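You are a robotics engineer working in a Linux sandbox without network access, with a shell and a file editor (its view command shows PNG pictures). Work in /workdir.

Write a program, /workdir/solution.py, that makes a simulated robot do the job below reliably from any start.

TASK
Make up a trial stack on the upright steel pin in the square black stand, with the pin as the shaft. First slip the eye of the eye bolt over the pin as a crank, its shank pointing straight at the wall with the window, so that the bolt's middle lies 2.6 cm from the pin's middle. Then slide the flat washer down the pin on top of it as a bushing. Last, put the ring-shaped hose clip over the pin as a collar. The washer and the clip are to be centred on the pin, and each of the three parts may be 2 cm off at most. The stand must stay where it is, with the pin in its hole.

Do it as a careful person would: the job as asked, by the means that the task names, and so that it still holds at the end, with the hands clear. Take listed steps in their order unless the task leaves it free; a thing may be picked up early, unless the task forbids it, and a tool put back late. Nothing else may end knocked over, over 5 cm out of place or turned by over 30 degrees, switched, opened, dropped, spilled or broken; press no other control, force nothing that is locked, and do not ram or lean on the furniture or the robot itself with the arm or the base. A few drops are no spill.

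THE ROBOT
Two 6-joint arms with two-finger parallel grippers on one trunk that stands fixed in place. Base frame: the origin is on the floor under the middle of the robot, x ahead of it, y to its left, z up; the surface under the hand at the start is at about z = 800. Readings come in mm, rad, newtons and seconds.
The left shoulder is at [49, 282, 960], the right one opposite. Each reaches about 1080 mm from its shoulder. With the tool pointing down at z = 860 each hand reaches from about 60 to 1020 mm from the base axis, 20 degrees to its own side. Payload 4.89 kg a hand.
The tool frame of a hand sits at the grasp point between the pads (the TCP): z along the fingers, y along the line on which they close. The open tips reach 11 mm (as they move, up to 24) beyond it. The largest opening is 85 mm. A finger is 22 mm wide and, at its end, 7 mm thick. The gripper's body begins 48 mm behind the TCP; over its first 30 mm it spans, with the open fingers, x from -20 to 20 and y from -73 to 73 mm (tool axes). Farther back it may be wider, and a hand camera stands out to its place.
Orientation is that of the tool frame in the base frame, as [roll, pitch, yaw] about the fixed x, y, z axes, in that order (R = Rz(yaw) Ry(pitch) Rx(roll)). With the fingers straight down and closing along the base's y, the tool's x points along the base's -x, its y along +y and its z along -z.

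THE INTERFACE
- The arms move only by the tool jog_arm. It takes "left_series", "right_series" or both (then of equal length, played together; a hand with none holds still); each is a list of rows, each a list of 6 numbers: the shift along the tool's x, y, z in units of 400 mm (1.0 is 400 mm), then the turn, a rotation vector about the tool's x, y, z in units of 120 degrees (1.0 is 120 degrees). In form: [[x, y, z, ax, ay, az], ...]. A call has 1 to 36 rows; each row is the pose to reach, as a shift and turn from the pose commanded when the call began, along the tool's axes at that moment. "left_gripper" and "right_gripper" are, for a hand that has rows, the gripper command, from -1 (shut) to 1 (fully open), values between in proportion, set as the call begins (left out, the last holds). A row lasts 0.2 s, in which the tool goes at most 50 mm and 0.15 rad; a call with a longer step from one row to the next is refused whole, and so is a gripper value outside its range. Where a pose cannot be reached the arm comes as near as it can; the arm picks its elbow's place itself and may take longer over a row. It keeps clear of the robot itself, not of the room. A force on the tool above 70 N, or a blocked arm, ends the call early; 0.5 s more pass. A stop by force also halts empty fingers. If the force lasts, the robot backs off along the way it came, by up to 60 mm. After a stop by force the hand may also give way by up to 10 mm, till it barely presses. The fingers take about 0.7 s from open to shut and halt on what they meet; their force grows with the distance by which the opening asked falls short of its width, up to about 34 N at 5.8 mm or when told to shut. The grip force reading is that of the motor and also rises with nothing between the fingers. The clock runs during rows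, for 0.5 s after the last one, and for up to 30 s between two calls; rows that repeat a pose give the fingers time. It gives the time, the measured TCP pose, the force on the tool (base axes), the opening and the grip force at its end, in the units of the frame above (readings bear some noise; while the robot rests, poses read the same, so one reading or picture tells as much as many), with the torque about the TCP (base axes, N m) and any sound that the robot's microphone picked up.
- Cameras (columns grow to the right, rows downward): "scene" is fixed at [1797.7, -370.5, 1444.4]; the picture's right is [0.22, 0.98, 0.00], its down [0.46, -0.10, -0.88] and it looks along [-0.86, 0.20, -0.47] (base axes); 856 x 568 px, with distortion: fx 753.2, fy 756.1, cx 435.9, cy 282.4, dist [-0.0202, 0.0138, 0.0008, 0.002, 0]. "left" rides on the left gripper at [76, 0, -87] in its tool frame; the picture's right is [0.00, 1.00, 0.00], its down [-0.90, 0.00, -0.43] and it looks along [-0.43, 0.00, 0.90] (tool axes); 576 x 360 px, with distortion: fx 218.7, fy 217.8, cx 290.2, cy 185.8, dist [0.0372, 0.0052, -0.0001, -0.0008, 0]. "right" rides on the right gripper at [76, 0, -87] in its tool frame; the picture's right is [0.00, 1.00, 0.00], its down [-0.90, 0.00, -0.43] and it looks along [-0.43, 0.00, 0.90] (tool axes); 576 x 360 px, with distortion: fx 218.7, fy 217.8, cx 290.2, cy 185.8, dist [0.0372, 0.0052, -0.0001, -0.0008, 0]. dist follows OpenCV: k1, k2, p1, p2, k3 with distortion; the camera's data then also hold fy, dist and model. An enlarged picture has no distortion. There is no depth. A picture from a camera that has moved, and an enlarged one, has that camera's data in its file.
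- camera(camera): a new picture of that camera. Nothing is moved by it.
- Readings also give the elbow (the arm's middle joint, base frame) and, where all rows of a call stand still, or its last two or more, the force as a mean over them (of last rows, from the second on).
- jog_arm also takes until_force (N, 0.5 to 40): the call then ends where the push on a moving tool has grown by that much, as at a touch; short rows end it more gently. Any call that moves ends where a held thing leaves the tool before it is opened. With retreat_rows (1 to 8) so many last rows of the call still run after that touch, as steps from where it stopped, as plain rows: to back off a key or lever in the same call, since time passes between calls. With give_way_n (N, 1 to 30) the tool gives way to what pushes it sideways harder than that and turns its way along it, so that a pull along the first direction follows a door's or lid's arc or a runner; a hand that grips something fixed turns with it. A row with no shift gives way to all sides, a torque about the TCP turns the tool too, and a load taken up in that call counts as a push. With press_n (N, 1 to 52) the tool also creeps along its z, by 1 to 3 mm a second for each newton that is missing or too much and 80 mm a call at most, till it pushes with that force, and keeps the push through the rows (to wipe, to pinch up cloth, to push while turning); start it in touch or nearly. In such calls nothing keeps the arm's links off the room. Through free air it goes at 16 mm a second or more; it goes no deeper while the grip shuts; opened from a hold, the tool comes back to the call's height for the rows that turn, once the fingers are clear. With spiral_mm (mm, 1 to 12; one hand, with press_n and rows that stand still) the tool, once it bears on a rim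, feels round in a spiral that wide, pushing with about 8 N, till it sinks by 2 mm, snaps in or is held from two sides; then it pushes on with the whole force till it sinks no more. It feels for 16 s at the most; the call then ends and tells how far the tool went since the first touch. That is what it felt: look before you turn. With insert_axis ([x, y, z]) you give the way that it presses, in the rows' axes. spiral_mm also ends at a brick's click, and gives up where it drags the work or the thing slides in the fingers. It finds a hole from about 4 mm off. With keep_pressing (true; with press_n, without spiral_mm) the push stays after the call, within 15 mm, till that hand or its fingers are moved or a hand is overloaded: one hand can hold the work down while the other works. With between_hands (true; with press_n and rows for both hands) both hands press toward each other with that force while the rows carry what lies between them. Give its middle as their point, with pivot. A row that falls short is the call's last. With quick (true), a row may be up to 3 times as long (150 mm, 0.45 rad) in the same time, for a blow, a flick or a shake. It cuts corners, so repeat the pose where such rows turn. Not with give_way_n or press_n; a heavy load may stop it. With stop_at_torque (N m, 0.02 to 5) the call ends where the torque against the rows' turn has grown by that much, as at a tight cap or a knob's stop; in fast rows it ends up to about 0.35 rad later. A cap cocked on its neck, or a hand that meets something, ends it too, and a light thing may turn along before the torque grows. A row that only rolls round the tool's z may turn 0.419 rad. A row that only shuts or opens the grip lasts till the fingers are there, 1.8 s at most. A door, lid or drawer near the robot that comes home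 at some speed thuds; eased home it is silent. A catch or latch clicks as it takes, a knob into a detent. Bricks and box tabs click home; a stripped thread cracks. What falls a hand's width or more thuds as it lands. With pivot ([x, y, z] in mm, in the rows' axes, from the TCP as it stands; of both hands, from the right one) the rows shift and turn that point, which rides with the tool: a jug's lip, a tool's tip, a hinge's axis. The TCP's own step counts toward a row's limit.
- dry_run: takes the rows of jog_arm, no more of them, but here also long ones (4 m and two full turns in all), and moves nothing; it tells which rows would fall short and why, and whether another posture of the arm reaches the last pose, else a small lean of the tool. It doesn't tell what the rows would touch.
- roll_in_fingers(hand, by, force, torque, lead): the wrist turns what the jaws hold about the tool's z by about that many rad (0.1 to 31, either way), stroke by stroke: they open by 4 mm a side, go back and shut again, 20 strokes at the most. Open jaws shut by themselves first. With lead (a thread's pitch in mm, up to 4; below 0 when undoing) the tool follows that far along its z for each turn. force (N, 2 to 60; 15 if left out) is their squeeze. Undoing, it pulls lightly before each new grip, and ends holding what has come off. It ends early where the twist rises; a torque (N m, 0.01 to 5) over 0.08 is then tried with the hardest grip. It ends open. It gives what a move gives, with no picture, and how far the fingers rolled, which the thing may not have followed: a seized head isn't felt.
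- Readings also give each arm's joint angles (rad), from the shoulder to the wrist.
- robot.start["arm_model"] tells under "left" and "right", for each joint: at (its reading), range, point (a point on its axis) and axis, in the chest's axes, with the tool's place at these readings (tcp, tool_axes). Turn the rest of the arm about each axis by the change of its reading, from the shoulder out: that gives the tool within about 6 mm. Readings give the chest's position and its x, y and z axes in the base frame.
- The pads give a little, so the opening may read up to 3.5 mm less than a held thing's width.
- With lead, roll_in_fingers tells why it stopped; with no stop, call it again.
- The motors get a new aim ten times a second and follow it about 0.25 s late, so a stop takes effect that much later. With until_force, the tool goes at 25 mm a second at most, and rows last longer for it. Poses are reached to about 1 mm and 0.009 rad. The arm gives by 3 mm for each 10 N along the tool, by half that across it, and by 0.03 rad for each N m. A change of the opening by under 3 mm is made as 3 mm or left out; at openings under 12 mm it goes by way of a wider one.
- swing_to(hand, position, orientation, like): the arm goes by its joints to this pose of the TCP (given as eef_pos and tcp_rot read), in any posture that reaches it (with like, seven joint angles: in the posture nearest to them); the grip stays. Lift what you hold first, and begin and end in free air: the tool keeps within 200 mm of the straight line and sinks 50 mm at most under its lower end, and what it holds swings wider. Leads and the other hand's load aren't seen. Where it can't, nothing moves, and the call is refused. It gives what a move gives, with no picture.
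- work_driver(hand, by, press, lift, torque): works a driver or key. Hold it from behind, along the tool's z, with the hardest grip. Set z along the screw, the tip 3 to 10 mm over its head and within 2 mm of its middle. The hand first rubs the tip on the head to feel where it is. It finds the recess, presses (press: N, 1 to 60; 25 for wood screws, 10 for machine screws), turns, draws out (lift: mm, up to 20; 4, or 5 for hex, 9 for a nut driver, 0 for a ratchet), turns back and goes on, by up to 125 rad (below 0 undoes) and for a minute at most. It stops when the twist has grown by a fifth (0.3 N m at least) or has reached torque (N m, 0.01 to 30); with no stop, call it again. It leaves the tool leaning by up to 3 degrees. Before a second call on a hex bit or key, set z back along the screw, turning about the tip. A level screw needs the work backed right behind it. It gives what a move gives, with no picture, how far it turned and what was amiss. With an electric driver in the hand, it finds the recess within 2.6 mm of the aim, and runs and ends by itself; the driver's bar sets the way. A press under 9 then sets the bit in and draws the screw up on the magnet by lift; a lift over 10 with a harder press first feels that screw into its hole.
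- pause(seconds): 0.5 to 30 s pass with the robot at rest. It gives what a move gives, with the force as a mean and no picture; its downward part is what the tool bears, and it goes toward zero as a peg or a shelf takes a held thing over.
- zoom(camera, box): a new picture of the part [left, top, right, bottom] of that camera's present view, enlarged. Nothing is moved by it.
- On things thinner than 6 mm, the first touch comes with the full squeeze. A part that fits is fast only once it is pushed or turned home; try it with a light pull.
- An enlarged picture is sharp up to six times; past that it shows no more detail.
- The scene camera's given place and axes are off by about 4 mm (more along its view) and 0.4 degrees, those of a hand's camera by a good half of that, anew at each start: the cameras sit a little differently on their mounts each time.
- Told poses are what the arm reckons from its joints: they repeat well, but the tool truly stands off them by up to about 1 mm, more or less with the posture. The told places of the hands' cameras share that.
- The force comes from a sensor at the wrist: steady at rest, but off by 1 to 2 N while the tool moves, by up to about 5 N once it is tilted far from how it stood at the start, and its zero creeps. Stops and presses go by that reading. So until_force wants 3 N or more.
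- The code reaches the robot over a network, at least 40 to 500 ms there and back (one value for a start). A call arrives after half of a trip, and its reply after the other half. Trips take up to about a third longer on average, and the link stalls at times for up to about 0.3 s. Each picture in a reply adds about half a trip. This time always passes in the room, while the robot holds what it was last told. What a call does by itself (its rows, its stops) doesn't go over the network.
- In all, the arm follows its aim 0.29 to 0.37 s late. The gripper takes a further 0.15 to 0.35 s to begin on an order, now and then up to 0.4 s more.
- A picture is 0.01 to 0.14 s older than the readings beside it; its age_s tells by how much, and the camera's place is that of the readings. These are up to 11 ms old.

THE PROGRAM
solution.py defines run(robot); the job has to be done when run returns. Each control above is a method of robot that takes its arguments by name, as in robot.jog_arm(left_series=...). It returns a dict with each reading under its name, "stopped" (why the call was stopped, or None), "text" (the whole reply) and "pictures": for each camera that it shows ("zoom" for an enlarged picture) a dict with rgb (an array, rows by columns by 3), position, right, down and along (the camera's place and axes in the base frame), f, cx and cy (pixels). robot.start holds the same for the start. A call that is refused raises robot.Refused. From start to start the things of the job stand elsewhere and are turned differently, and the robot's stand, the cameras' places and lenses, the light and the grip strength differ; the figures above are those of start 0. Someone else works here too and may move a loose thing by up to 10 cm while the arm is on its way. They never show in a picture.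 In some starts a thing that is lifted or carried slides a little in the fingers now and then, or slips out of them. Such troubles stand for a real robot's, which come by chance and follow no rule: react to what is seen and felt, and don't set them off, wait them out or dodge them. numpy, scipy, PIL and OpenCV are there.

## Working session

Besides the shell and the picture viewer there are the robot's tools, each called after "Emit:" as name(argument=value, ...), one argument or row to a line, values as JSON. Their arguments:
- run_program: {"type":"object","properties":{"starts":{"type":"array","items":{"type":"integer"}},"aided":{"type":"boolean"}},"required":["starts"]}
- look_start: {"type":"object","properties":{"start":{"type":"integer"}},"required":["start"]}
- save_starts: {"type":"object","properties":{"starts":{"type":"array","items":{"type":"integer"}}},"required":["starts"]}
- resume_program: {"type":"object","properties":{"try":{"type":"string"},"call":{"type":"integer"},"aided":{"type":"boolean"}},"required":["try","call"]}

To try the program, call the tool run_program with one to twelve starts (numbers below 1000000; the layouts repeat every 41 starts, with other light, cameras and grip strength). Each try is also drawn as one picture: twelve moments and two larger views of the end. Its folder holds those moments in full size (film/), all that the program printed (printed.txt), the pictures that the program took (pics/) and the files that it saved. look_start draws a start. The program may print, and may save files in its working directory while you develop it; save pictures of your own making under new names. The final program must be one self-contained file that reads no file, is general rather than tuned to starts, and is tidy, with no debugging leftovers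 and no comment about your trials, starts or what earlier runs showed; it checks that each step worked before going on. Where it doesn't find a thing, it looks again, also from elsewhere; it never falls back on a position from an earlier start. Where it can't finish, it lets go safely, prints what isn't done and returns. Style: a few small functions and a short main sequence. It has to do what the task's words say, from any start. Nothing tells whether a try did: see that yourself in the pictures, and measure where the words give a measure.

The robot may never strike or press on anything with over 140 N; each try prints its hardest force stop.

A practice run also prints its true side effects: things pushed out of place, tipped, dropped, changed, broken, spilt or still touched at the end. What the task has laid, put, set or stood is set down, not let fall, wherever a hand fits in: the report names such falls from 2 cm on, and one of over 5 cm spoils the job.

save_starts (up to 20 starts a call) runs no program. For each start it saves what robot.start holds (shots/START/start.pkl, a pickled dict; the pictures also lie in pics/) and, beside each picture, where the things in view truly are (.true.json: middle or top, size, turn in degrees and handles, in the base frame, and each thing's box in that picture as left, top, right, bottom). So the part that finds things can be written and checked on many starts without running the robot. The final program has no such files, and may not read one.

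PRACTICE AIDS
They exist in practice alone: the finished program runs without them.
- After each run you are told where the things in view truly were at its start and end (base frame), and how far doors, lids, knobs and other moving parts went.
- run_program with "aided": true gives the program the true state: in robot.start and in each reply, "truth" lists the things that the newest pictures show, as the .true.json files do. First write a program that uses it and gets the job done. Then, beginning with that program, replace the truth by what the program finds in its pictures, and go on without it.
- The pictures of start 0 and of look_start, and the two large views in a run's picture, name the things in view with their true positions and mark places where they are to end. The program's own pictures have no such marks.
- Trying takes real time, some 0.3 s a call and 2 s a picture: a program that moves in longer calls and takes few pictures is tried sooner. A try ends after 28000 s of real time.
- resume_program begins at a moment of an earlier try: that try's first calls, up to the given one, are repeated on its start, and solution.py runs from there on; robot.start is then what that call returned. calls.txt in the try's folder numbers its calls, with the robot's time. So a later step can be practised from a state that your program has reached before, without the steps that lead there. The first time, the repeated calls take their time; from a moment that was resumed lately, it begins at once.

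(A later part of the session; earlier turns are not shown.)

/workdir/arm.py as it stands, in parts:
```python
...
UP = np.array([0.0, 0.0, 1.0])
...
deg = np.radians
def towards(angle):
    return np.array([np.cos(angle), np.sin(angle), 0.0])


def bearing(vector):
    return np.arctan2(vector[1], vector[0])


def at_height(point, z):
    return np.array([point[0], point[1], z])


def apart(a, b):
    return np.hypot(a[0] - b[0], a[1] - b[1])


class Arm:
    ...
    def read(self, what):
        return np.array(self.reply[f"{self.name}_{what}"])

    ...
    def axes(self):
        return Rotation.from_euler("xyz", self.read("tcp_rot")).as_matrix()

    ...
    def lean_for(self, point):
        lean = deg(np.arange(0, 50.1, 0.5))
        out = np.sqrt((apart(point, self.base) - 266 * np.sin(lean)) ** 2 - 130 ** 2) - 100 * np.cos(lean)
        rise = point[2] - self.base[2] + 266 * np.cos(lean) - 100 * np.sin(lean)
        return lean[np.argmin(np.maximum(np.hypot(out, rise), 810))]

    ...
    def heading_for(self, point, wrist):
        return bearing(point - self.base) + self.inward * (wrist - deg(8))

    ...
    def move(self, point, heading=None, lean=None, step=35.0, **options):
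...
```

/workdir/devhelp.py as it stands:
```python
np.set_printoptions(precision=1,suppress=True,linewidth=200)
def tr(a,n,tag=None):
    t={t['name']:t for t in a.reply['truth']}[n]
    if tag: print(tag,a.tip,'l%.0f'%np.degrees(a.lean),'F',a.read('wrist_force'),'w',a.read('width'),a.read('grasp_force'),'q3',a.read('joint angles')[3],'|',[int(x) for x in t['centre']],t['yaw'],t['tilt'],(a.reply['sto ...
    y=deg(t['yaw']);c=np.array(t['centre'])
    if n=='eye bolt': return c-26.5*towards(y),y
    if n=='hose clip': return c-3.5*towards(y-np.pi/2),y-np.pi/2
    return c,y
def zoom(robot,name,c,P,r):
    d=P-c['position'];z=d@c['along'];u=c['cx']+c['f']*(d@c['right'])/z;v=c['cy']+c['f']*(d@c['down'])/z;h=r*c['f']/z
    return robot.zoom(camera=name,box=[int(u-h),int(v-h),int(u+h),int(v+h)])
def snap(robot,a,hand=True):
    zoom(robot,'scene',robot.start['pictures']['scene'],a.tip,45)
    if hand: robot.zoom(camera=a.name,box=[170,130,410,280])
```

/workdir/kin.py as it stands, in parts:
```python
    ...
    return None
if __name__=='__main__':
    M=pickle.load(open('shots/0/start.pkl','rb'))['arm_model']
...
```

View /workdir/pics/a.png

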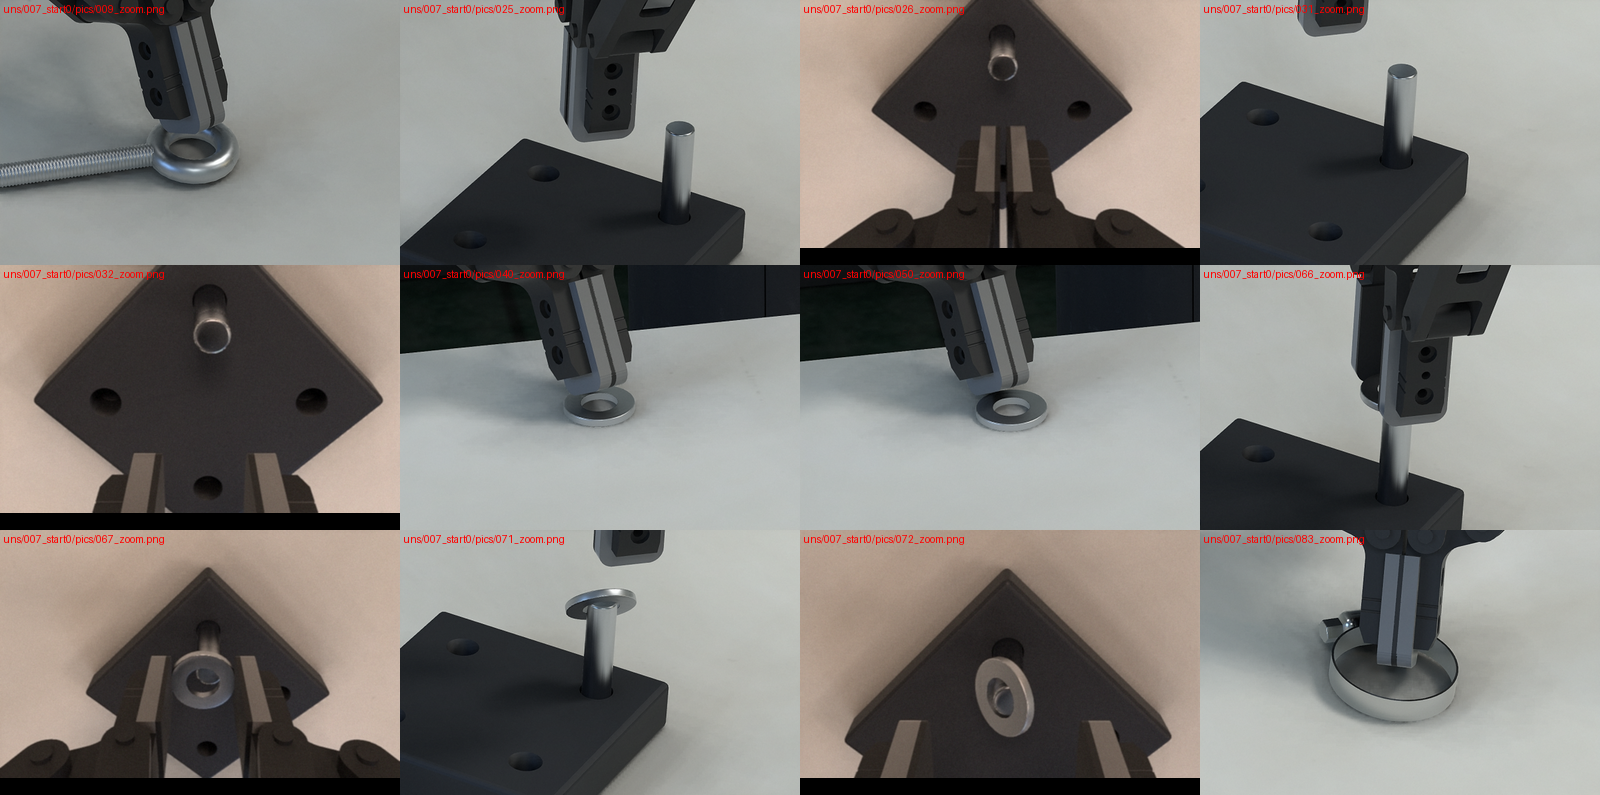

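```bash
cd /workdir; cat > percep.py <<'E'
def pinhole(picture):
    lens = [[picture["f"], 0, picture["cx"]], [0, picture["f"], picture["cy"]], [0, 0, 1]]
    return lens @ np.array([picture["right"], picture["down"], picture["along"]])
def zoom_on(robot,name,pic,point,radius):
    ring=np.array([point+radius*towards(a) for a in deg(np.arange(0,360,30))]+[point+15*UP])
    p=(ring-pic['position'])@pinhole(pic).T
    uv=p[:,:2]/p[:,2:]
    h,w=pic['rgb'].shape[:2]
    lo,hi=np.clip(uv.min(0),0,[w,h]),np.clip(uv.max(0),0,[w,h])
    if (hi-lo).min()<20: return None
    return robot.zoom(camera=name,box=[int(v) for v in (*lo,*hi)])
E
cat arm.py devhelp.py percep.py > solution.py; cat >> solution.py <<'E'
import pickle
def run(robot):
    a=Arm(robot,'right');b=Arm(robot,'left');D=[]
    def keep(tag,r,P,rad,arm=None):
        if r: D.append(dict(tag=tag,pic=r['pictures']['zoom'],P=P,rad=rad,truth=r['truth'],hand=arm and arm.name,axes=arm and arm.axes,tip=arm and arm.tip))
    def look(tag,a,P,rad):
        pic=dict(robot.start['pictures'][a.name]);R0=Rotation.from_euler('xyz',robot.start[a.name+'_tcp_rot']).as_matrix();M=a.axes@R0.T
        for k in ['right','down','along']: pic[k]=M@pic[k]
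        pic['position']=a.read('eef_pos')+M@(pic['position']-robot.start[a.name+'_eef_pos'])
        keep(tag,zoom_on(robot,a.name,pic,P,rad),P,rad,a)
    for x in [660,860,1060]:
        for y in [-250,-50,150]:
            P=np.array([x,y,800.]);keep('scene',zoom_on(robot,'scene',robot.start['pictures']['scene'],P,150),P,110)
    T={t['name']:t for d in D for t in d['truth']}
    for arm,names in [(a,['washer','dowel pin','eye bolt']),(b,['hose clip'])]:
        for n in names:
            arm.reply=dict(arm.reply,truth=list(T.values())+arm.reply['truth']);P,y=tr(arm,n);z=854 if n=='dowel pin' else 800;P=at_height(P,z)
            r=towards(bearing(P-arm.base))
            arm.move(P+200*UP-90*r,arm.heading_for(P,deg(18)),max(deg(20),arm.lean_for(P+200*UP-90*r)),opening=85);look('high '+n,arm,P,100)
            arm.move(P+70*UP-20*r,opening=60);look('mid '+n,arm,P,50)
            arm.move(P+25*UP);look('low '+n,arm,P,35 if z==800 else 12)
            if z>800:
                for w,back in [(60,0),(60,70),(170,20),(280,0),(280,70)]:
                    h=arm.heading_for(P,deg(w));arm.move(P+25*UP-back*towards(h),h);look('cal '+n,arm,P,12)
            arm.move(at_height(arm.tip,900))
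        arm.move(arm.home)
    pickle.dump(D,open('data.pkl','wb'))
E
```

```text
(no output)
```

Emit:
run_program(
  starts=[0,2,4,5,6,7,9,11,13,14,17,19],
  aided=true,
)

```text
start 0: the program ran to its end; ended at 70 s after 52 calls; force stops 0; side effects: none; picture: runs/008_start0/film.png
truly, at the start (base frame, mm): eye bolt middle [1055.0, -153.0, 804.0], turned -90.0 degrees; white bench top [945.0, -250.0, 800.0], turned -90.0 degrees; washer middle [702.0, -206.0, 801.0], turned 73.0 degrees; hose clip middle [1007.0, 34.0, 806.0], turned -89.0 degrees; dowel pin middle [863.0, -24.0, 829.0], turned -135.0 degrees
truly, at the end (base frame, mm): eye bolt middle [1114.0, -162.0, 804.0], turned -66.0 degrees; white bench top [945.0, -250.0, 800.0], turned -90.0 degrees; washer middle [702.0, -206.0, 801.0], turned 73.0 degrees; hose clip middle [1007.0, 34.0, 806.0], turned -89.0 degrees; dowel pin middle [863.0, -24.0, 829.0], turned -135.0 degrees

start 2: the program ran to its end; ended at 69 s after 52 calls; force stops 0; side effects: none; picture: runs/008_start2/film.png
truly, at the start (base frame, mm): eye bolt middle [840.0, -173.0, 804.0], turned -90.0 degrees; white bench top [845.0, -200.0, 800.0], turned -90.0 degrees; washer middle [681.0, -116.0, 801.0], turned 69.0 degrees; hose clip middle [1003.0, 90.0, 806.0], turned -92.0 degrees; dowel pin middle [763.0, 26.0, 829.0], turned -135.0 degrees; pin stand middle [763.0, -11.0, 809.0], turned -135.0 degrees; usb stick middle [995.0, -305.0, 804.0], turned -87.0 degrees; bench scale tare button middle [989.0, -555.0, 819.0], slid to -0.0 (shut 0.0, open 2.0)
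truly, at the end (base frame, mm): eye bolt middle [840.0, -173.0, 804.0], turned -90.0 degrees; white bench top [845.0, -200.0, 800.0], turned -90.0 degrees; washer middle [681.0, -116.0, 801.0], turned 69.0 degrees; hose clip middle [1003.0, 90.0, 806.0], turned -92.0 degrees; dowel pin middle [763.0, 26.0, 829.0], turned -135.0 degrees; pin stand middle [763.0, -11.0, 809.0], turned -135.0 degrees; usb stick middle [995.0, -305.0, 804.0], turned -87.0 degrees
truly, parts that move: bench scale tare button slides from 0 (shut) to 2 (open) mm: -0 at the start, -0 to -0 on the way, -0 at the end; pendant reverse key slides from 0 (shut) to 2 (open) mm: -0 at the start, -0 to -0 on the way, -0 at the end; pendant power key slides from 0 (shut) to 2 (open) mm: -0 at the start, -0 to -0 on the way, -0 at the end; pendant stop key slides from 0 (shut) to 2 (open) mm: -0 at the start, -0 to -0 on the way, -0 at the end; pendant run key slides from 0 (shut) to 2 (open) mm: -0 at the start, -0 to -0 on the way, -0 at the end

start 4: the program ran to its end; ended at 62 s after 52 calls; force stops 0; side effects: none; picture: runs/008_start4/film.png
truly, at the start (base frame, mm): eye bolt middle [852.0, -202.0, 804.0], turned -90.0 degrees; white bench top [895.0, -200.0, 800.0], turned -90.0 degrees; washer middle [688.0, -79.0, 801.0], turned -172.0 degrees; hose clip middle [1026.0, 35.0, 806.0], turned -152.0 degrees; dowel pin middle [813.0, 26.0, 829.0], turned -135.0 degrees; pin stand middle [813.0, -11.0, 809.0], turned -135.0 degrees
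truly, at the end (base frame, mm): eye bolt middle [852.0, -202.0, 804.0], turned -90.0 degrees; white bench top [895.0, -200.0, 800.0], turned -90.0 degrees; washer middle [688.0, -79.0, 801.0], turned -172.0 degrees; hose clip middle [1026.0, 35.0, 806.0], turned -152.0 degrees; dowel pin middle [813.0, 26.0, 829.0], turned -135.0 degrees; pin stand middle [813.0, -11.0, 809.0], turned -135.0 degrees
truly, parts that move: bench scale tare button slides from 0 (shut) to 2 (open) mm: -0 at the start, -0 to -0 on the way, -0 at the end

start 5: the program ran to its end; ended at 63 s after 51 calls; force stops 0; side effects: none; picture: runs/008_start5/film.png
truly, at the start (base frame, mm): eye bolt middle [1037.0, -82.0, 804.0], turned -90.0 degrees; white bench top [895.0, -200.0, 800.0], turned -90.0 degrees; washer middle [640.0, -52.0, 801.0], turned -51.0 degrees; hose clip middle [981.0, 46.0, 806.0], turned -55.0 degrees; dowel pin middle [813.0, 26.0, 829.0], turned -135.0 degrees
truly, at the end (base frame, mm): eye bolt middle [1037.0, -82.0, 804.0], turned -90.0 degrees; white bench top [895.0, -200.0, 800.0], turned -90.0 degrees; washer middle [640.0, -52.0, 801.0], turned -51.0 degrees; hose clip middle [981.0, 46.0, 806.0], turned -55.0 degrees; dowel pin middle [813.0, 26.0, 829.0], turned -135.0 degrees

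start 6: the program ran to its end; ended at 65 s after 52 calls; force stops 0; side effects: none; picture: runs/008_start6/film.png
truly, at the start (base frame, mm): eye bolt middle [917.0, -201.0, 804.0], turned -90.0 degrees; white bench top [945.0, -200.0, 800.0], turned -90.0 degrees; washer middle [954.0, -250.0, 801.0], turned -50.0 degrees; hose clip middle [993.0, 166.0, 806.0], turned -19.0 degrees; dowel pin middle [863.0, 26.0, 829.0], turned -135.0 degrees
truly, at the end (base frame, mm): eye bolt middle [917.0, -201.0, 804.0], turned -90.0 degrees; white bench top [945.0, -200.0, 800.0], turned -90.0 degrees; washer middle [954.0, -250.0, 801.0], turned -50.0 degrees; hose clip middle [993.0, 166.0, 806.0], turned -19.0 degrees; dowel pin middle [863.0, 26.0, 829.0], turned -135.0 degrees

start 7: the program ran to its end; ended at 62 s after 51 calls; force stops 0; side effects: none; picture: runs/008_start7/film.png
truly, at the start (base frame, mm): eye bolt middle [1015.0, -116.0, 804.0], turned -90.0 degrees; white bench top [945.0, -150.0, 800.0], turned -90.0 degrees; washer middle [696.0, 58.0, 801.0], turned -83.0 degrees; hose clip middle [985.0, 117.0, 806.0], turned 168.0 degrees; dowel pin middle [863.0, 76.0, 829.0], turned -135.0 degrees; pin stand middle [863.0, 39.0, 809.0], turned -135.0 degrees
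truly, at the end (base frame, mm): eye bolt middle [1015.0, -116.0, 804.0], turned -90.0 degrees; white bench top [945.0, -150.0, 800.0], turned -90.0 degrees; washer middle [696.0, 58.0, 801.0], turned -83.0 degrees; hose clip middle [985.0, 117.0, 806.0], turned 168.0 degrees; dowel pin middle [863.0, 76.0, 829.0], turned -135.0 degrees; pin stand middle [863.0, 39.0, 809.0], turned -135.0 degrees

start 9: the program ran to its end; ended at 84 s after 51 calls; force stops 0; side effects: none; picture: runs/008_start9/film.png
truly, at the start (base frame, mm): eye bolt middle [1036.0, -83.0, 804.0], turned -90.0 degrees; white bench top [895.0, -250.0, 800.0], turned -90.0 degrees; washer middle [783.0, -227.0, 801.0], turned 43.0 degrees; hose clip middle [1023.0, 93.0, 806.0], turned -80.0 degrees; dowel pin middle [813.0, -24.0, 829.0], turned -135.0 degrees; pin stand middle [813.0, -61.0, 809.0], turned -135.0 degrees
truly, at the end (base frame, mm): eye bolt middle [1036.0, -83.0, 804.0], turned -90.0 degrees; white bench top [895.0, -250.0, 800.0], turned -90.0 degrees; washer middle [783.0, -313.0, 801.0], turned 62.0 degrees; hose clip middle [1023.0, 93.0, 806.0], turned -80.0 degrees; dowel pin middle [813.0, -24.0, 829.0], turned -135.0 degrees; pin stand middle [813.0, -61.0, 809.0], turned -135.0 degrees

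start 11: the program ran to its end; ended at 74 s after 52 calls; force stops 0; side effects: none; picture: runs/008_start11/film.png
truly, at the start (base frame, mm): eye bolt middle [864.0, -181.0, 804.0], turned -90.0 degrees; white bench top [845.0, -200.0, 800.0], turned -90.0 degrees; washer middle [636.0, 9.0, 801.0], turned 70.0 degrees; hose clip middle [977.0, 110.0, 806.0], turned -58.0 degrees; dowel pin middle [763.0, 26.0, 829.0], turned -135.0 degrees
truly, at the end (base frame, mm): eye bolt middle [864.0, -181.0, 804.0], turned -90.0 degrees; white bench top [845.0, -200.0, 800.0], turned -90.0 degrees; washer middle [636.0, 9.0, 801.0], turned 70.0 degrees; hose clip middle [977.0, 110.0, 806.0], turned -58.0 degrees; dowel pin middle [763.0, 26.0, 829.0], turned -135.0 degrees

start 13: the program ran to its end; ended at 66 s after 52 calls; force stops 0; side effects: none; picture: runs/008_start13/film.png
truly, at the start (base frame, mm): eye bolt middle [996.0, -252.0, 804.0], turned -90.0 degrees; white bench top [895.0, -250.0, 800.0], turned -90.0 degrees; washer middle [678.0, -186.0, 801.0], turned 37.0 degrees; hose clip middle [968.0, 5.0, 806.0], turned 23.0 degrees; pin stand middle [813.0, -61.0, 809.0], turned -135.0 degrees; dowel pin middle [813.0, -24.0, 829.0], turned -135.0 degrees
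truly, at the end (base frame, mm): eye bolt middle [959.0, -163.0, 804.0], turned -108.0 degrees; white bench top [895.0, -250.0, 800.0], turned -90.0 degrees; washer middle [678.0, -186.0, 801.0], turned 37.0 degrees; hose clip middle [968.0, 5.0, 806.0], turned 23.0 degrees; pin stand middle [813.0, -61.0, 809.0], turned -135.0 degrees; dowel pin middle [813.0, -24.0, 829.0], turned -135.0 degrees
truly, parts that move: pendant power key slides from 0 (shut) to 2 (open) mm: -0 at the start, -0 to -0 on the way, -0 at the end; pendant reverse key slides from 0 (shut) to 2 (open) mm: -0 at the start, -0 to -0 on the way, -0 at the end

start 14: the program ran to its end; ended at 74 s after 52 calls; force stops 0; side effects: none; picture: runs/008_start14/film.png
truly, at the start (base frame, mm): eye bolt middle [1043.0, 8.0, 804.0], turned -90.0 degrees; white bench top [895.0, -150.0, 800.0], turned -90.0 degrees; washer middle [864.0, -180.0, 801.0], turned -89.0 degrees; hose clip middle [954.0, 153.0, 806.0], turned 94.0 degrees; dowel pin middle [813.0, 76.0, 829.0], turned -135.0 degrees
truly, at the end (base frame, mm): eye bolt middle [1102.0, 41.0, 804.0], turned -81.0 degrees; white bench top [895.0, -150.0, 800.0], turned -90.0 degrees; washer middle [864.0, -180.0, 801.0], turned -89.0 degrees; hose clip middle [954.0, 153.0, 806.0], turned 94.0 degrees; dowel pin middle [813.0, 76.0, 829.0], turned -135.0 degrees
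truly, parts that move: bench scale tare button slides from 0 (shut) to 2 (open) mm: -0 at the start, -0 to -0 on the way, -0 at the end

start 17: the program ran to its end; ended at 70 s after 52 calls; force stops 0; side effects: none; picture: runs/008_start17/film.png
truly, at the start (base frame, mm): eye bolt middle [976.0, -30.0, 804.0], turned -90.0 degrees; white bench top [945.0, -200.0, 800.0], turned -90.0 degrees; washer middle [728.0, -158.0, 801.0], turned -99.0 degrees; hose clip middle [1035.0, 99.0, 806.0], turned 162.0 degrees
truly, at the end (base frame, mm): eye bolt middle [1054.0, -28.0, 804.0], turned -57.0 degrees; white bench top [945.0, -200.0, 800.0], turned -90.0 degrees; washer middle [728.0, -158.0, 801.0], turned -99.0 degrees; hose clip middle [1035.0, 99.0, 806.0], turned 162.0 degrees

start 19: the program ran to its end; ended at 67 s after 50 calls; force stops 0; side effects: none; picture: runs/008_start19/film.png
truly, at the start (base frame, mm): eye bolt middle [1044.0, -96.0, 804.0], turned -90.0 degrees; white bench top [895.0, -200.0, 800.0], turned -90.0 degrees; washer middle [696.0, -57.0, 801.0], turned -98.0 degrees; hose clip middle [954.0, 157.0, 806.0], turned -66.0 degrees; pin stand middle [813.0, -11.0, 809.0], turned -135.0 degrees; dowel pin middle [813.0, 26.0, 829.0], turned -135.0 degrees
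truly, at the end (base frame, mm): eye bolt middle [1044.0, -96.0, 804.0], turned -90.0 degrees; white bench top [895.0, -200.0, 800.0], turned -90.0 degrees; washer middle [696.0, -57.0, 801.0], turned -98.0 degrees; hose clip middle [939.0, 242.0, 806.0], turned -130.0 degrees; pin stand middle [813.0, -11.0, 809.0], turned -135.0 degrees; dowel pin middle [813.0, 26.0, 829.0], turned -135.0 degrees
```

```bash
cd /workdir; cat > sheet.py <<'E'
import pickle,glob,sys,cv2,numpy as np
tags=sys.argv[2:];rows=[];S=int(sys.argv[1])
for f in sorted(glob.glob('runs/008*/data.pkl')):
    D=pickle.load(open(f,'rb'));col=[]
    for t in tags:
        im=[d for d in D if d['tag']==t][0]['pic']['rgb'];h,w=im.shape[:2]
        col.append(cv2.resize(im[:,(w-h)//2:(w+h)//2],(S,S),interpolation=cv2.INTER_AREA))
    rows.append(np.vstack(col))
cv2.imwrite('pics/a.png',np.hstack(rows)[...,::-1])
E
python3 sheet.py 160 'high washer' 'mid washer' 'low washer' 'high dowel pin' 'low dowel pin' 'mid hose clip' 'mid eye bolt'; python3 -c "
import pickle
for d in pickle.load(open('runs/008_start0/data.pkl','rb')): print(d['tag'],d['pic']['rgb'].shape[:2],d['pic']['f'],end='; ')"
```

```text
scene (569, 856) 3740.4; scene (569, 856) 3883.3; scene (569, 856) 3930.1; scene (569, 856) 3248.2; scene (569, 856) 3341.1; scene (569, 856) 3390.3; scene (569, 856) 2735.9; scene (569, 856) 2838.1; scene (569, 856) 2833.0; high washer (358, 576) 569.3; mid washer (358, 576) 683.4; low washer (358, 576) 898.2; high dowel pin (358, 576) 573.3; mid dowel pin (358, 576) 695.1; low dowel pin (358, 576) 2602.9; cal dowel pin (358, 576) 2689.7; cal dowel pin (358, 576) 1776.6; cal dowel pin (358, 576) 2367.4; cal dowel pin (358, 576) 2602.9; cal dowel pin (358, 576) 1773.4; high eye bolt (358, 576) 569.3; mid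 eye bolt (358, 576) 731.4; low eye bolt (358, 576) 807.6; high hose clip (358, 576) 573.3; mid hose clip (358, 576) 724.2; low hose clip (358, 576) 798.9; 
```

View /workdir/pics/a.png

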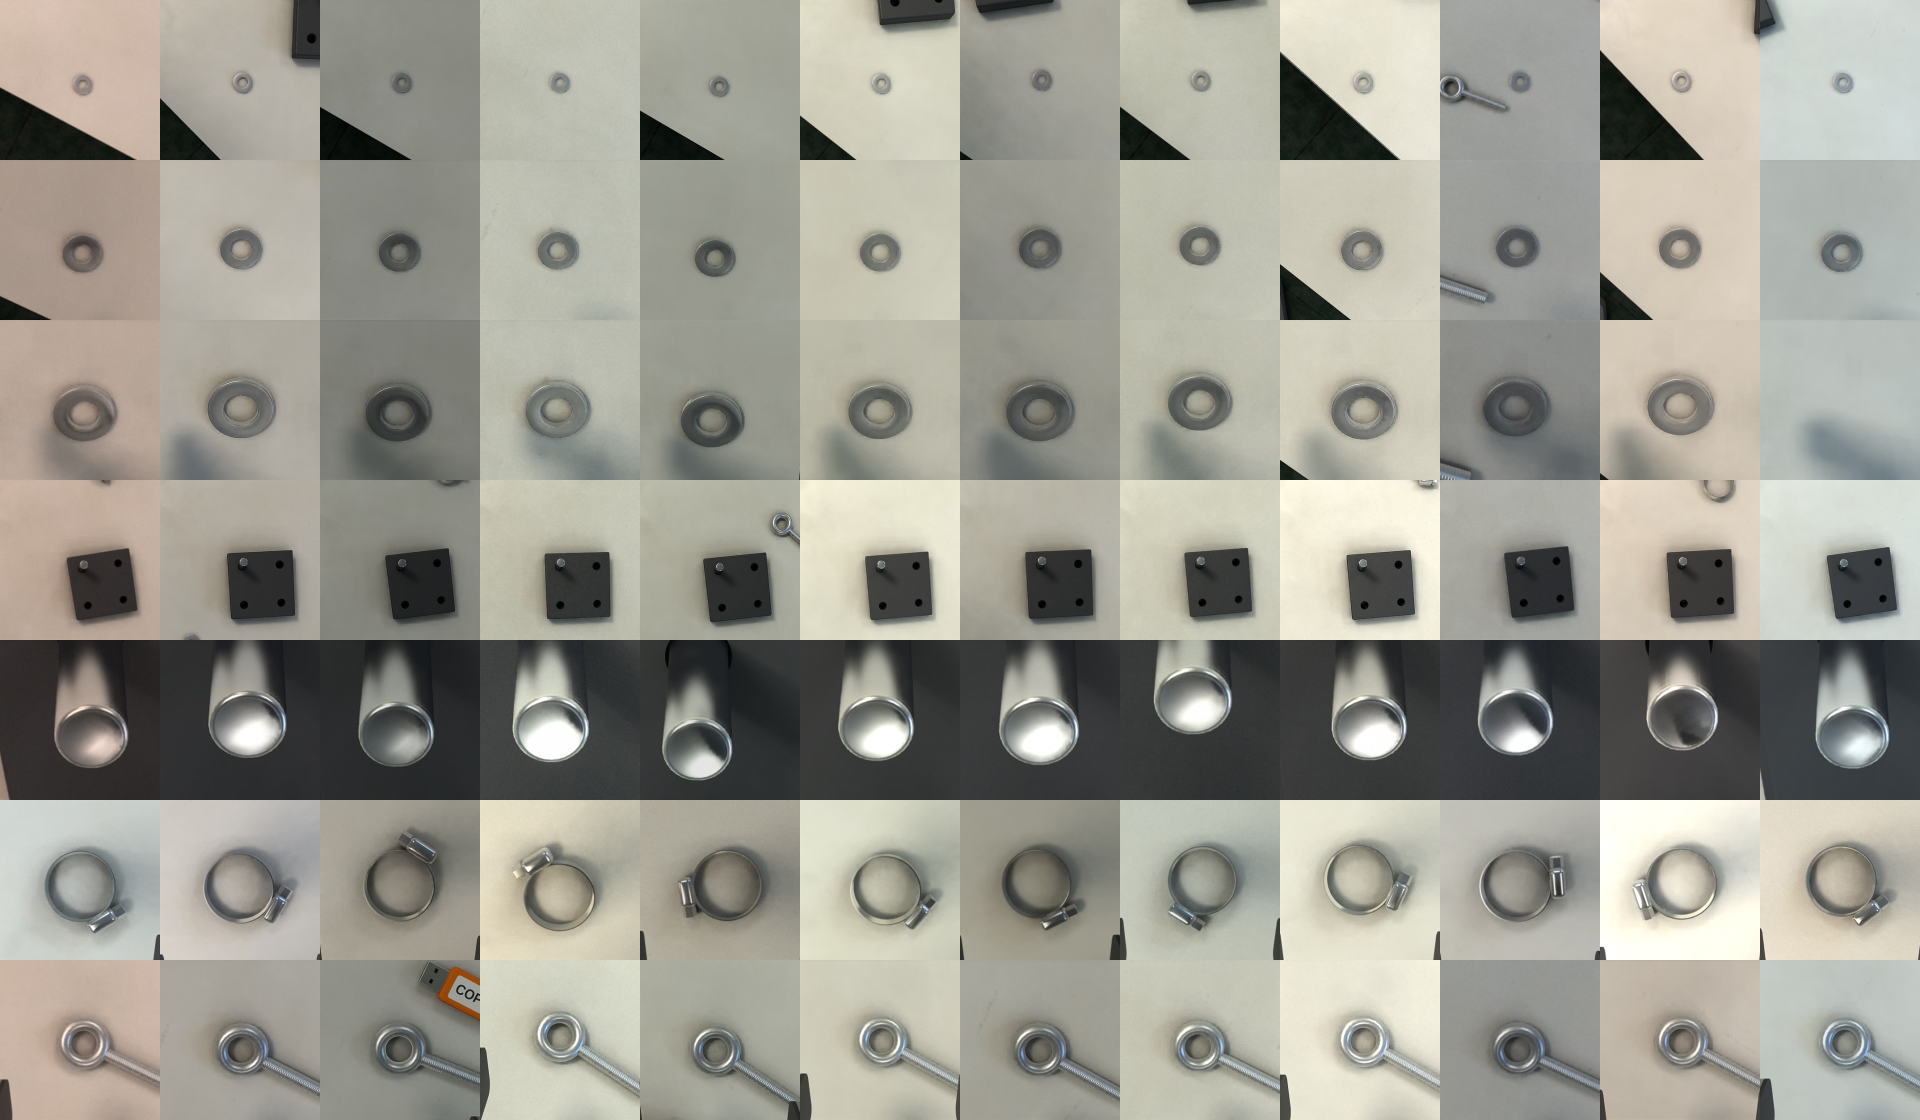

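```bash
cd /workdir; cat > percep.py <<'E'
def circle(radius, z, tube=0.0, facing=0, count=36):
    out = np.array([towards(a) for a in np.linspace(0, 2 * np.pi, count, endpoint=False)])
    return np.column_stack([radius * out + z * UP, np.cross(UP, out), facing * out, np.full(count, tube)])


def line(start, end, tube=0.0, count=16):
    along = np.subtract(end, start) / np.linalg.norm(np.subtract(end, start))
    return np.column_stack([np.linspace(start, end, count), np.tile([*along, 0, 0, 0, tube], (count, 1))])


def turned(outline, angle):
    turn = Rotation.from_euler("z", angle).as_matrix()
    return np.column_stack([(outline[:, :9].reshape(-1, 3) @ turn.T).reshape(-1, 9), outline[:, 9]])

RING={'eye bolt':np.vstack([circle(12,4,4),circle(12,4,-4)]),
 'washer':np.vstack([circle(12,2.5),circle(6.5,2.5),circle(12,0,facing=1,count=18),circle(6.5,0,facing=-1,count=18)]),
 'hose clip':np.vstack([circle(20.7,12),circle(20.7,0)]),
 'dowel pin':np.vstack([circle(4.4,-.6,.6),circle(4.4,0),line([0,0,-2],[0,0,-12],5,6),line([0,0,-2],[0,0,-12],-5,6)])}
SIDE={'eye bolt':np.vstack([line([20,0,4],[66,0,4],s) for s in (4,-4)]),
 'hose clip':np.vstack([line([25,-7,6],[25,7,6],s,6) for s in (4,2,0)])}

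class View:
    def __init__(self, picture, shift=0.0):
        self.rgb, self.f, self.eye = np.float32(picture["rgb"]), picture["f"], picture["position"] + shift
        lens = np.array([[self.f, 0, picture["cx"]], [0, self.f, picture["cy"]], [0, 0, 1]])
        self.matrix = lens @ [picture["right"], picture["down"], picture["along"]]

    def pixels(self, points):
        p = (points - self.eye) @ self.matrix.T
        return (p[..., 0] + 1j * p[..., 1]) / p[..., 2]

    def edges(self, point, blur):
        smooth = cv2.GaussianBlur(self.rgb, (0, 0), max(0.8, blur * self.f / np.linalg.norm(point - self.eye)))
        slope = cv2.Sobel(smooth, -1, 1, 0) + 1j * cv2.Sobel(smooth, -1, 0, 1)
        return (slope ** 2).sum(axis=2)

    def scores(self, field, outline, places):
        points, along, facing, tube = np.split(outline, [3, 6, 9], axis=1)
        points = places[:, None] + points
        side = np.cross(along, self.eye - points)
        points = points + tube * side / np.linalg.norm(side, axis=2, keepdims=True)
        at = self.pixels(points)
        across = 1j * (self.pixels(points + 0.1 * along) - at)
        found = cv2.remap(np.float32(np.dstack([field.real, field.imag])), np.float32(at.real), np.float32(at.imag), cv2.INTER_LINEAR)
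        agree = ((found[..., 0] - 1j * found[..., 1]) * across / across.conj()).real
        return np.average(agree, axis=1, weights=((self.eye - points) * facing).sum(axis=2) >= 0)

    def find(self, outline, point, radius, K=2.0):
        field = self.edges(point, 0.6)
        scale = self.f / np.linalg.norm(point - self.eye)
        floor = 3*(8*K/scale)**2 + 4*np.median(abs(field))
        field = field / (abs(field) + floor)
        places = disc(point, radius, 1.5)
        scores = np.concatenate([self.scores(field, outline, some) for some in np.array_split(places, len(places) // 2000 + 1)])
        self.places,self.map=places,scores
        point = places[np.argmax(scores)]
        for blur, radius, step in ((0.4, 2.5, 0.25), (0.2, 0.6, 0.06)):
            fine = self.edges(point, blur)
            places = disc(point, radius, step)
            point = places[np.argmax(self.scores(fine / (abs(fine) + 1) ** 0.7, outline, places))]
        self.field=field
        return point, self.scores(field, outline, point[None])[0]

def disc(point, radius, step):
    grid = np.mgrid[-radius:radius + step / 2:step, -radius:radius + step / 2:step, 0:1].reshape(3, -1).T
    return point + grid[np.linalg.norm(grid, axis=1) <= radius]
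E
cat > ev1.py <<'E'
exec(open('arm.py').read());exec(open('percep.py').read())
import pickle,glob,time
np.set_printoptions(precision=1,suppress=True,linewidth=200)
def tru(d,n):
    t={t['name']:t for t in d['truth']}.get(n)
    if not t: return None,None
    y=deg(t['yaw']);c=at_height(t['centre'],854 if n=='dowel pin' else 800)
    if n=='eye bolt': return c-26.5*towards(y),y
    if n=='hose clip': return c-3.5*towards(y-np.pi/2),y-np.pi/2
    return c,y
if __name__=='__main__':
  for f in sorted(glob.glob('runs/008*/data.pkl')):
    D=pickle.load(open(f,'rb'));A=[];B=[];S=[]
    for d in D:
        if 'pin' in d['tag'] and 'high' not in d['tag']:
            v=View(d['pic']);p,s=v.find(RING['dowel pin'],d['P'],12);r=p-v.eye
            A.append(np.c_[np.eye(2),-np.c_[np.eye(2),-r[:2]/r[2]]@d['axes']]);B.append(p[:2]);S.append(s);P=d['P']
    x=np.linalg.lstsq(np.vstack(A),np.hstack(B),rcond=None)[0]
    print(f[9:16],'pin',x[:2]-P[:2],'cam',x[2:],'res',np.vstack(A)@x-np.hstack(B),'%.2f'%min(S))
    o='   '
    for d in D:
        n=d['tag'].split(' ',1)[-1]
        if n in ('washer','eye bolt','hose clip') and 'mid' not in d['tag']:
            T,y=tru(d,n)
            v=View(d['pic'],d['axes']@x[2:] if d['hand']=='right' else 0);p,s=v.find(RING[n],d['P'],d['rad'])
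            other=v.map[np.linalg.norm(v.places-p,axis=1)>8].max()
            if apart(T,d['P'])>d['rad']: o+='gone %.2f|'%s;continue
            o+='%s %.2f/%.2f'%((p-T)[:2],s,other)
            if n in SIDE:
                an=deg(np.arange(0,360,2));sc=[v.scores(v.field,turned(SIDE[n],a),p[None])[0] for a in an]
                o+=' a%d %.2f'%((np.degrees(an[np.argmax(sc)]-y)+180)%360-180,max(sc))
            o+='|'
    print(o)
E
time python3 ev1.py
```

```text
start0/ pin [ 1.1 -0.8] cam [ 0.4 -1.  -1.1] res [-0.2  0.  -0.1 -0.3 -0.  -0.   0.2  0.1 -0.2  0.1  0.1 -0.1  0.2  0.3] 0.60
   [ 0.4 -2. ] 0.67/0.25|[ 0.3 -0.9] 0.83/0.17|[ 5.  -0.4] 0.70/0.52 a0 0.86|gone 0.22|[0.6 1.2] 0.80/0.68 a61 0.88|[-1.1  1.5] 0.82/0.43 a-171 0.57|
start11 pin [-1.5  1. ] cam [0.  0.3 2.4] res [-0.   0.  -0.2  0.1 -0.1 -0.1  0.2 -0.  -0.   0.1  0.3  0.  -0.2 -0.2] 0.44
   [-1.2  1.5] 0.77/0.44|[-1.3  1.3] 0.78/0.23|[1.2 2.1] 0.67/0.55 a2 0.84|[-1.2  1.1] 0.71/0.27 a-4 0.37|[-1.9  2.6] 0.79/0.63 a64 0.80|[-1.3  0.9] 0.71/0.43 a176 0.55|
start13 pin [ 2.  -1.1] cam [-1.1  2.1  1.9] res [-0.2  0.1  0.  -0.4 -0.1  0.1  0.1  0.1 -0.1  0.1  0.1 -0.1  0.1  0.1] 0.44
   [ 2.5 -0.4] 0.72/0.18|[ 2.2 -0.6] 0.78/0.21|[ 2.4 -0.4] 0.76/0.44 a-4 0.83|gone 0.22|[2.4 1.1] 0.80/0.61 a-63 0.82|[1.6 0.7] 0.75/0.44 a1 0.75|
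start14 pin [ 0.5 -1.2] cam [ 0.8  0.6 -1.2] res [ 0.1 -0.2 -0.3 -0.3  0.1  0.3 -0.2 -0.1 -0.1  0.2  0.  -0.1  0.3  0.1] 0.67
   [ 0.6 -0.5] 0.68/0.20|[ 0.8 -0.9] 0.69/0.17|[ 0.1 -4.1] 0.64/0.53 a-6 0.81|gone 0.32|[-1.9 -5.4] 0.77/0.59 a114 0.72|[-1.3  1.2] 0.66/0.39 a10 0.51|
start17 pin [ 0.6 -1.3] cam [ 4.8  3.2 -2.5] res [-0.  -0.  -0.1 -0.3 -0.1  0.2 -0.1 -0.1 -0.   0.3  0.1 -0.   0.2  0. ] 0.68
   [ 0.3 -0.2] 0.71/0.17|[ 0.8 -1.2] 0.78/0.23|[ 1.3 -1.9] 0.59/0.40 a-6 0.83|gone 0.24|[ -1.9 -10.4] 0.79/0.52 a2 0.58|[-2.7 -3.3] 0.77/0.40 a8 0.75|
start19 pin [ 1.8 -1.2] cam [ 0.4  0.8 -3.5] res [-0.1  0.1 -0.2 -0.   0.1  0.1  0.3 -0.2 -0.2  0.   0.1  0.1  0.1 -0.1] 0.65
   [ 2.  -0.6] 0.73/0.26|[ 1.9 -1. ] 0.84/0.21|[1.9 3.6] 0.66/0.65 a-2 0.82|[ 1.9 -0.9] 0.67/0.24 a-6 0.46|[ 3.5 -1.4] 0.79/0.62 a56 0.81|gone 0.23|
start2/ pin [ 2.1 -0.6] cam [-2.5  0.3  5.4] res [ 0.1 -0.2 -0.2  0.1 -0.2 -0.1  0.1  0.1  0.   0.2  0.3 -0.1 -0.1  0. ] 0.43
   [ 2.2 -1.6] 0.75/0.22|[ 2.1 -0.6] 0.78/0.20|[ 4.4 -1.4] 0.62/0.45 a2 0.84|[ 1.8 -0.5] 0.72/0.29 a4 0.36|[ 1.6 -4. ] 0.80/0.63 a-62 0.73|[2.  0.9] 0.70/0.42 a12 0.56|
start4/ pin [-1.4  0. ] cam [-0.1  1.4 -4.4] res [-0.3 -0.1  0.1 -0.2 -0.1  0.2  0.2  0.1 -0.2  0.   0.1  0.1  0.1  0. ] 0.67
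   [-2.7 -0.8] 0.73/0.26|[-1.3  0.3] 0.81/0.22|[-3.9  0.8] 0.64/0.28 a0 0.91|[-1.5  0.4] 0.69/0.28 a-4 0.39|[-3.4 -9.1] 0.78/0.56 a-74 0.61|[-3.2 -3.2] 0.66/0.37 a6 0.59|
start5/ pin [ 1.  -0.7] cam [-1.5 -0.5  1.2] res [ 0.1  0.1 -0.2 -0.1  0.1  0.   0.1 -0.  -0.  -0.1  0.2  0.1 -0.2 -0. ] 0.41
   [ 0.1 -0.3] 0.74/0.20|[ 0.8 -0.7] 0.81/0.24|[-1.1  0.1] 0.68/0.33 a0 0.89|[ 1.1 -0.6] 0.66/0.23 a-4 0.48|[ 3.3 -1.7] 0.75/0.62 a3 0.85|[ 2.8 -1.1] 0.80/0.41 a163 0.54|
start6/ pin [-0.9  0.6] cam [-1.3  3.1  2. ] res [ 0.  -0.1  0.1 -0.  -0.4  0.1  0.  -0.1  0.2  0.2 -0.  -0.1  0.  -0.1] 0.44
   [-38.6  79.7] 0.64/0.66|[-0.8  0.7] 0.65/0.24|[-2.4  1.7] 0.67/0.51 a0 0.92|[-0.8  0.8] 0.69/0.23 a-4 0.36|[1.6 2.2] 0.76/0.67 a-47 0.79|[1.6 1.9] 0.69/0.38 a-85 0.45|
start7/ pin [-1.   1.1] cam [-0.5  1.6  0.3] res [-0.  -0.2 -0.4 -0.2 -0.   0.3  0.2  0.   0.   0.  -0.1 -0.2  0.3  0.2] 0.57
   [-1.2  2.5] 0.76/0.18|[-0.6  1.4] 0.78/0.17|[2.2 2. ] 0.68/0.52 a0 0.90|[-0.6  1.6] 0.65/0.17 a0 0.43|[ 0.1 -6.9] 0.84/0.69 a-6 0.79|[ 0.9 -0.7] 0.77/0.41 a-58 0.57|
start9/ pin [ 1. -1.] cam [ 0.9 -1.1 -0.4] res [-0.2 -0.1 -0.   0.1 -0.  -0.1  0.2  0.1 -0.  -0.   0.1  0.  -0.1 -0. ] 0.60
   [ 0.3 -2.2] 0.76/0.30|gone 0.37|[-0.8 -1.1] 0.72/0.38 a0 0.93|[ 1.4 -1. ] 0.74/0.22 a-8 0.47|[ 0.8 -0.4] 0.78/0.60 a62 0.77|[ 0.6 -0.9] 0.77/0.38 a8 0.53|
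real	0m35.991s
user	0m35.309s
sys	0m1.312s
```

```bash
cd /workdir; cat > ev2.py <<'E'
from ev1 import *
rows=[]
for f in sorted(glob.glob('runs/008*/data.pkl'))[1:9]:
    D=pickle.load(open(f,'rb'));col=[]
    for d in D:
        if d['tag'] in('high hose clip','mid hose clip','low hose clip'):
            n='hose clip';T,y=tru(d,n);v=View(d['pic']);p,s=v.find(RING[n],d['P'],d['rad'])
            g=np.arange(-36,36,.3);P=p+6*UP+g[None,:,None]*towards(y)-g[:,None,None]*towards(y+np.pi/2)
            px=v.pixels(P);im=d['pic']['rgb'].copy()
            for q in v.pixels(p+RING[n][:,:3]): im[int(round(q.imag))%358,int(round(q.real))%576]=(255,0,0)
            col.append(cv2.remap(im,np.float32(px.real),np.float32(px.imag),cv2.INTER_LINEAR))
    rows.append(np.vstack(col))
cv2.imwrite('pics/a.png',np.hstack(rows)[...,::-1])
E
python3 ev2.py
```

```text
(no output)
```

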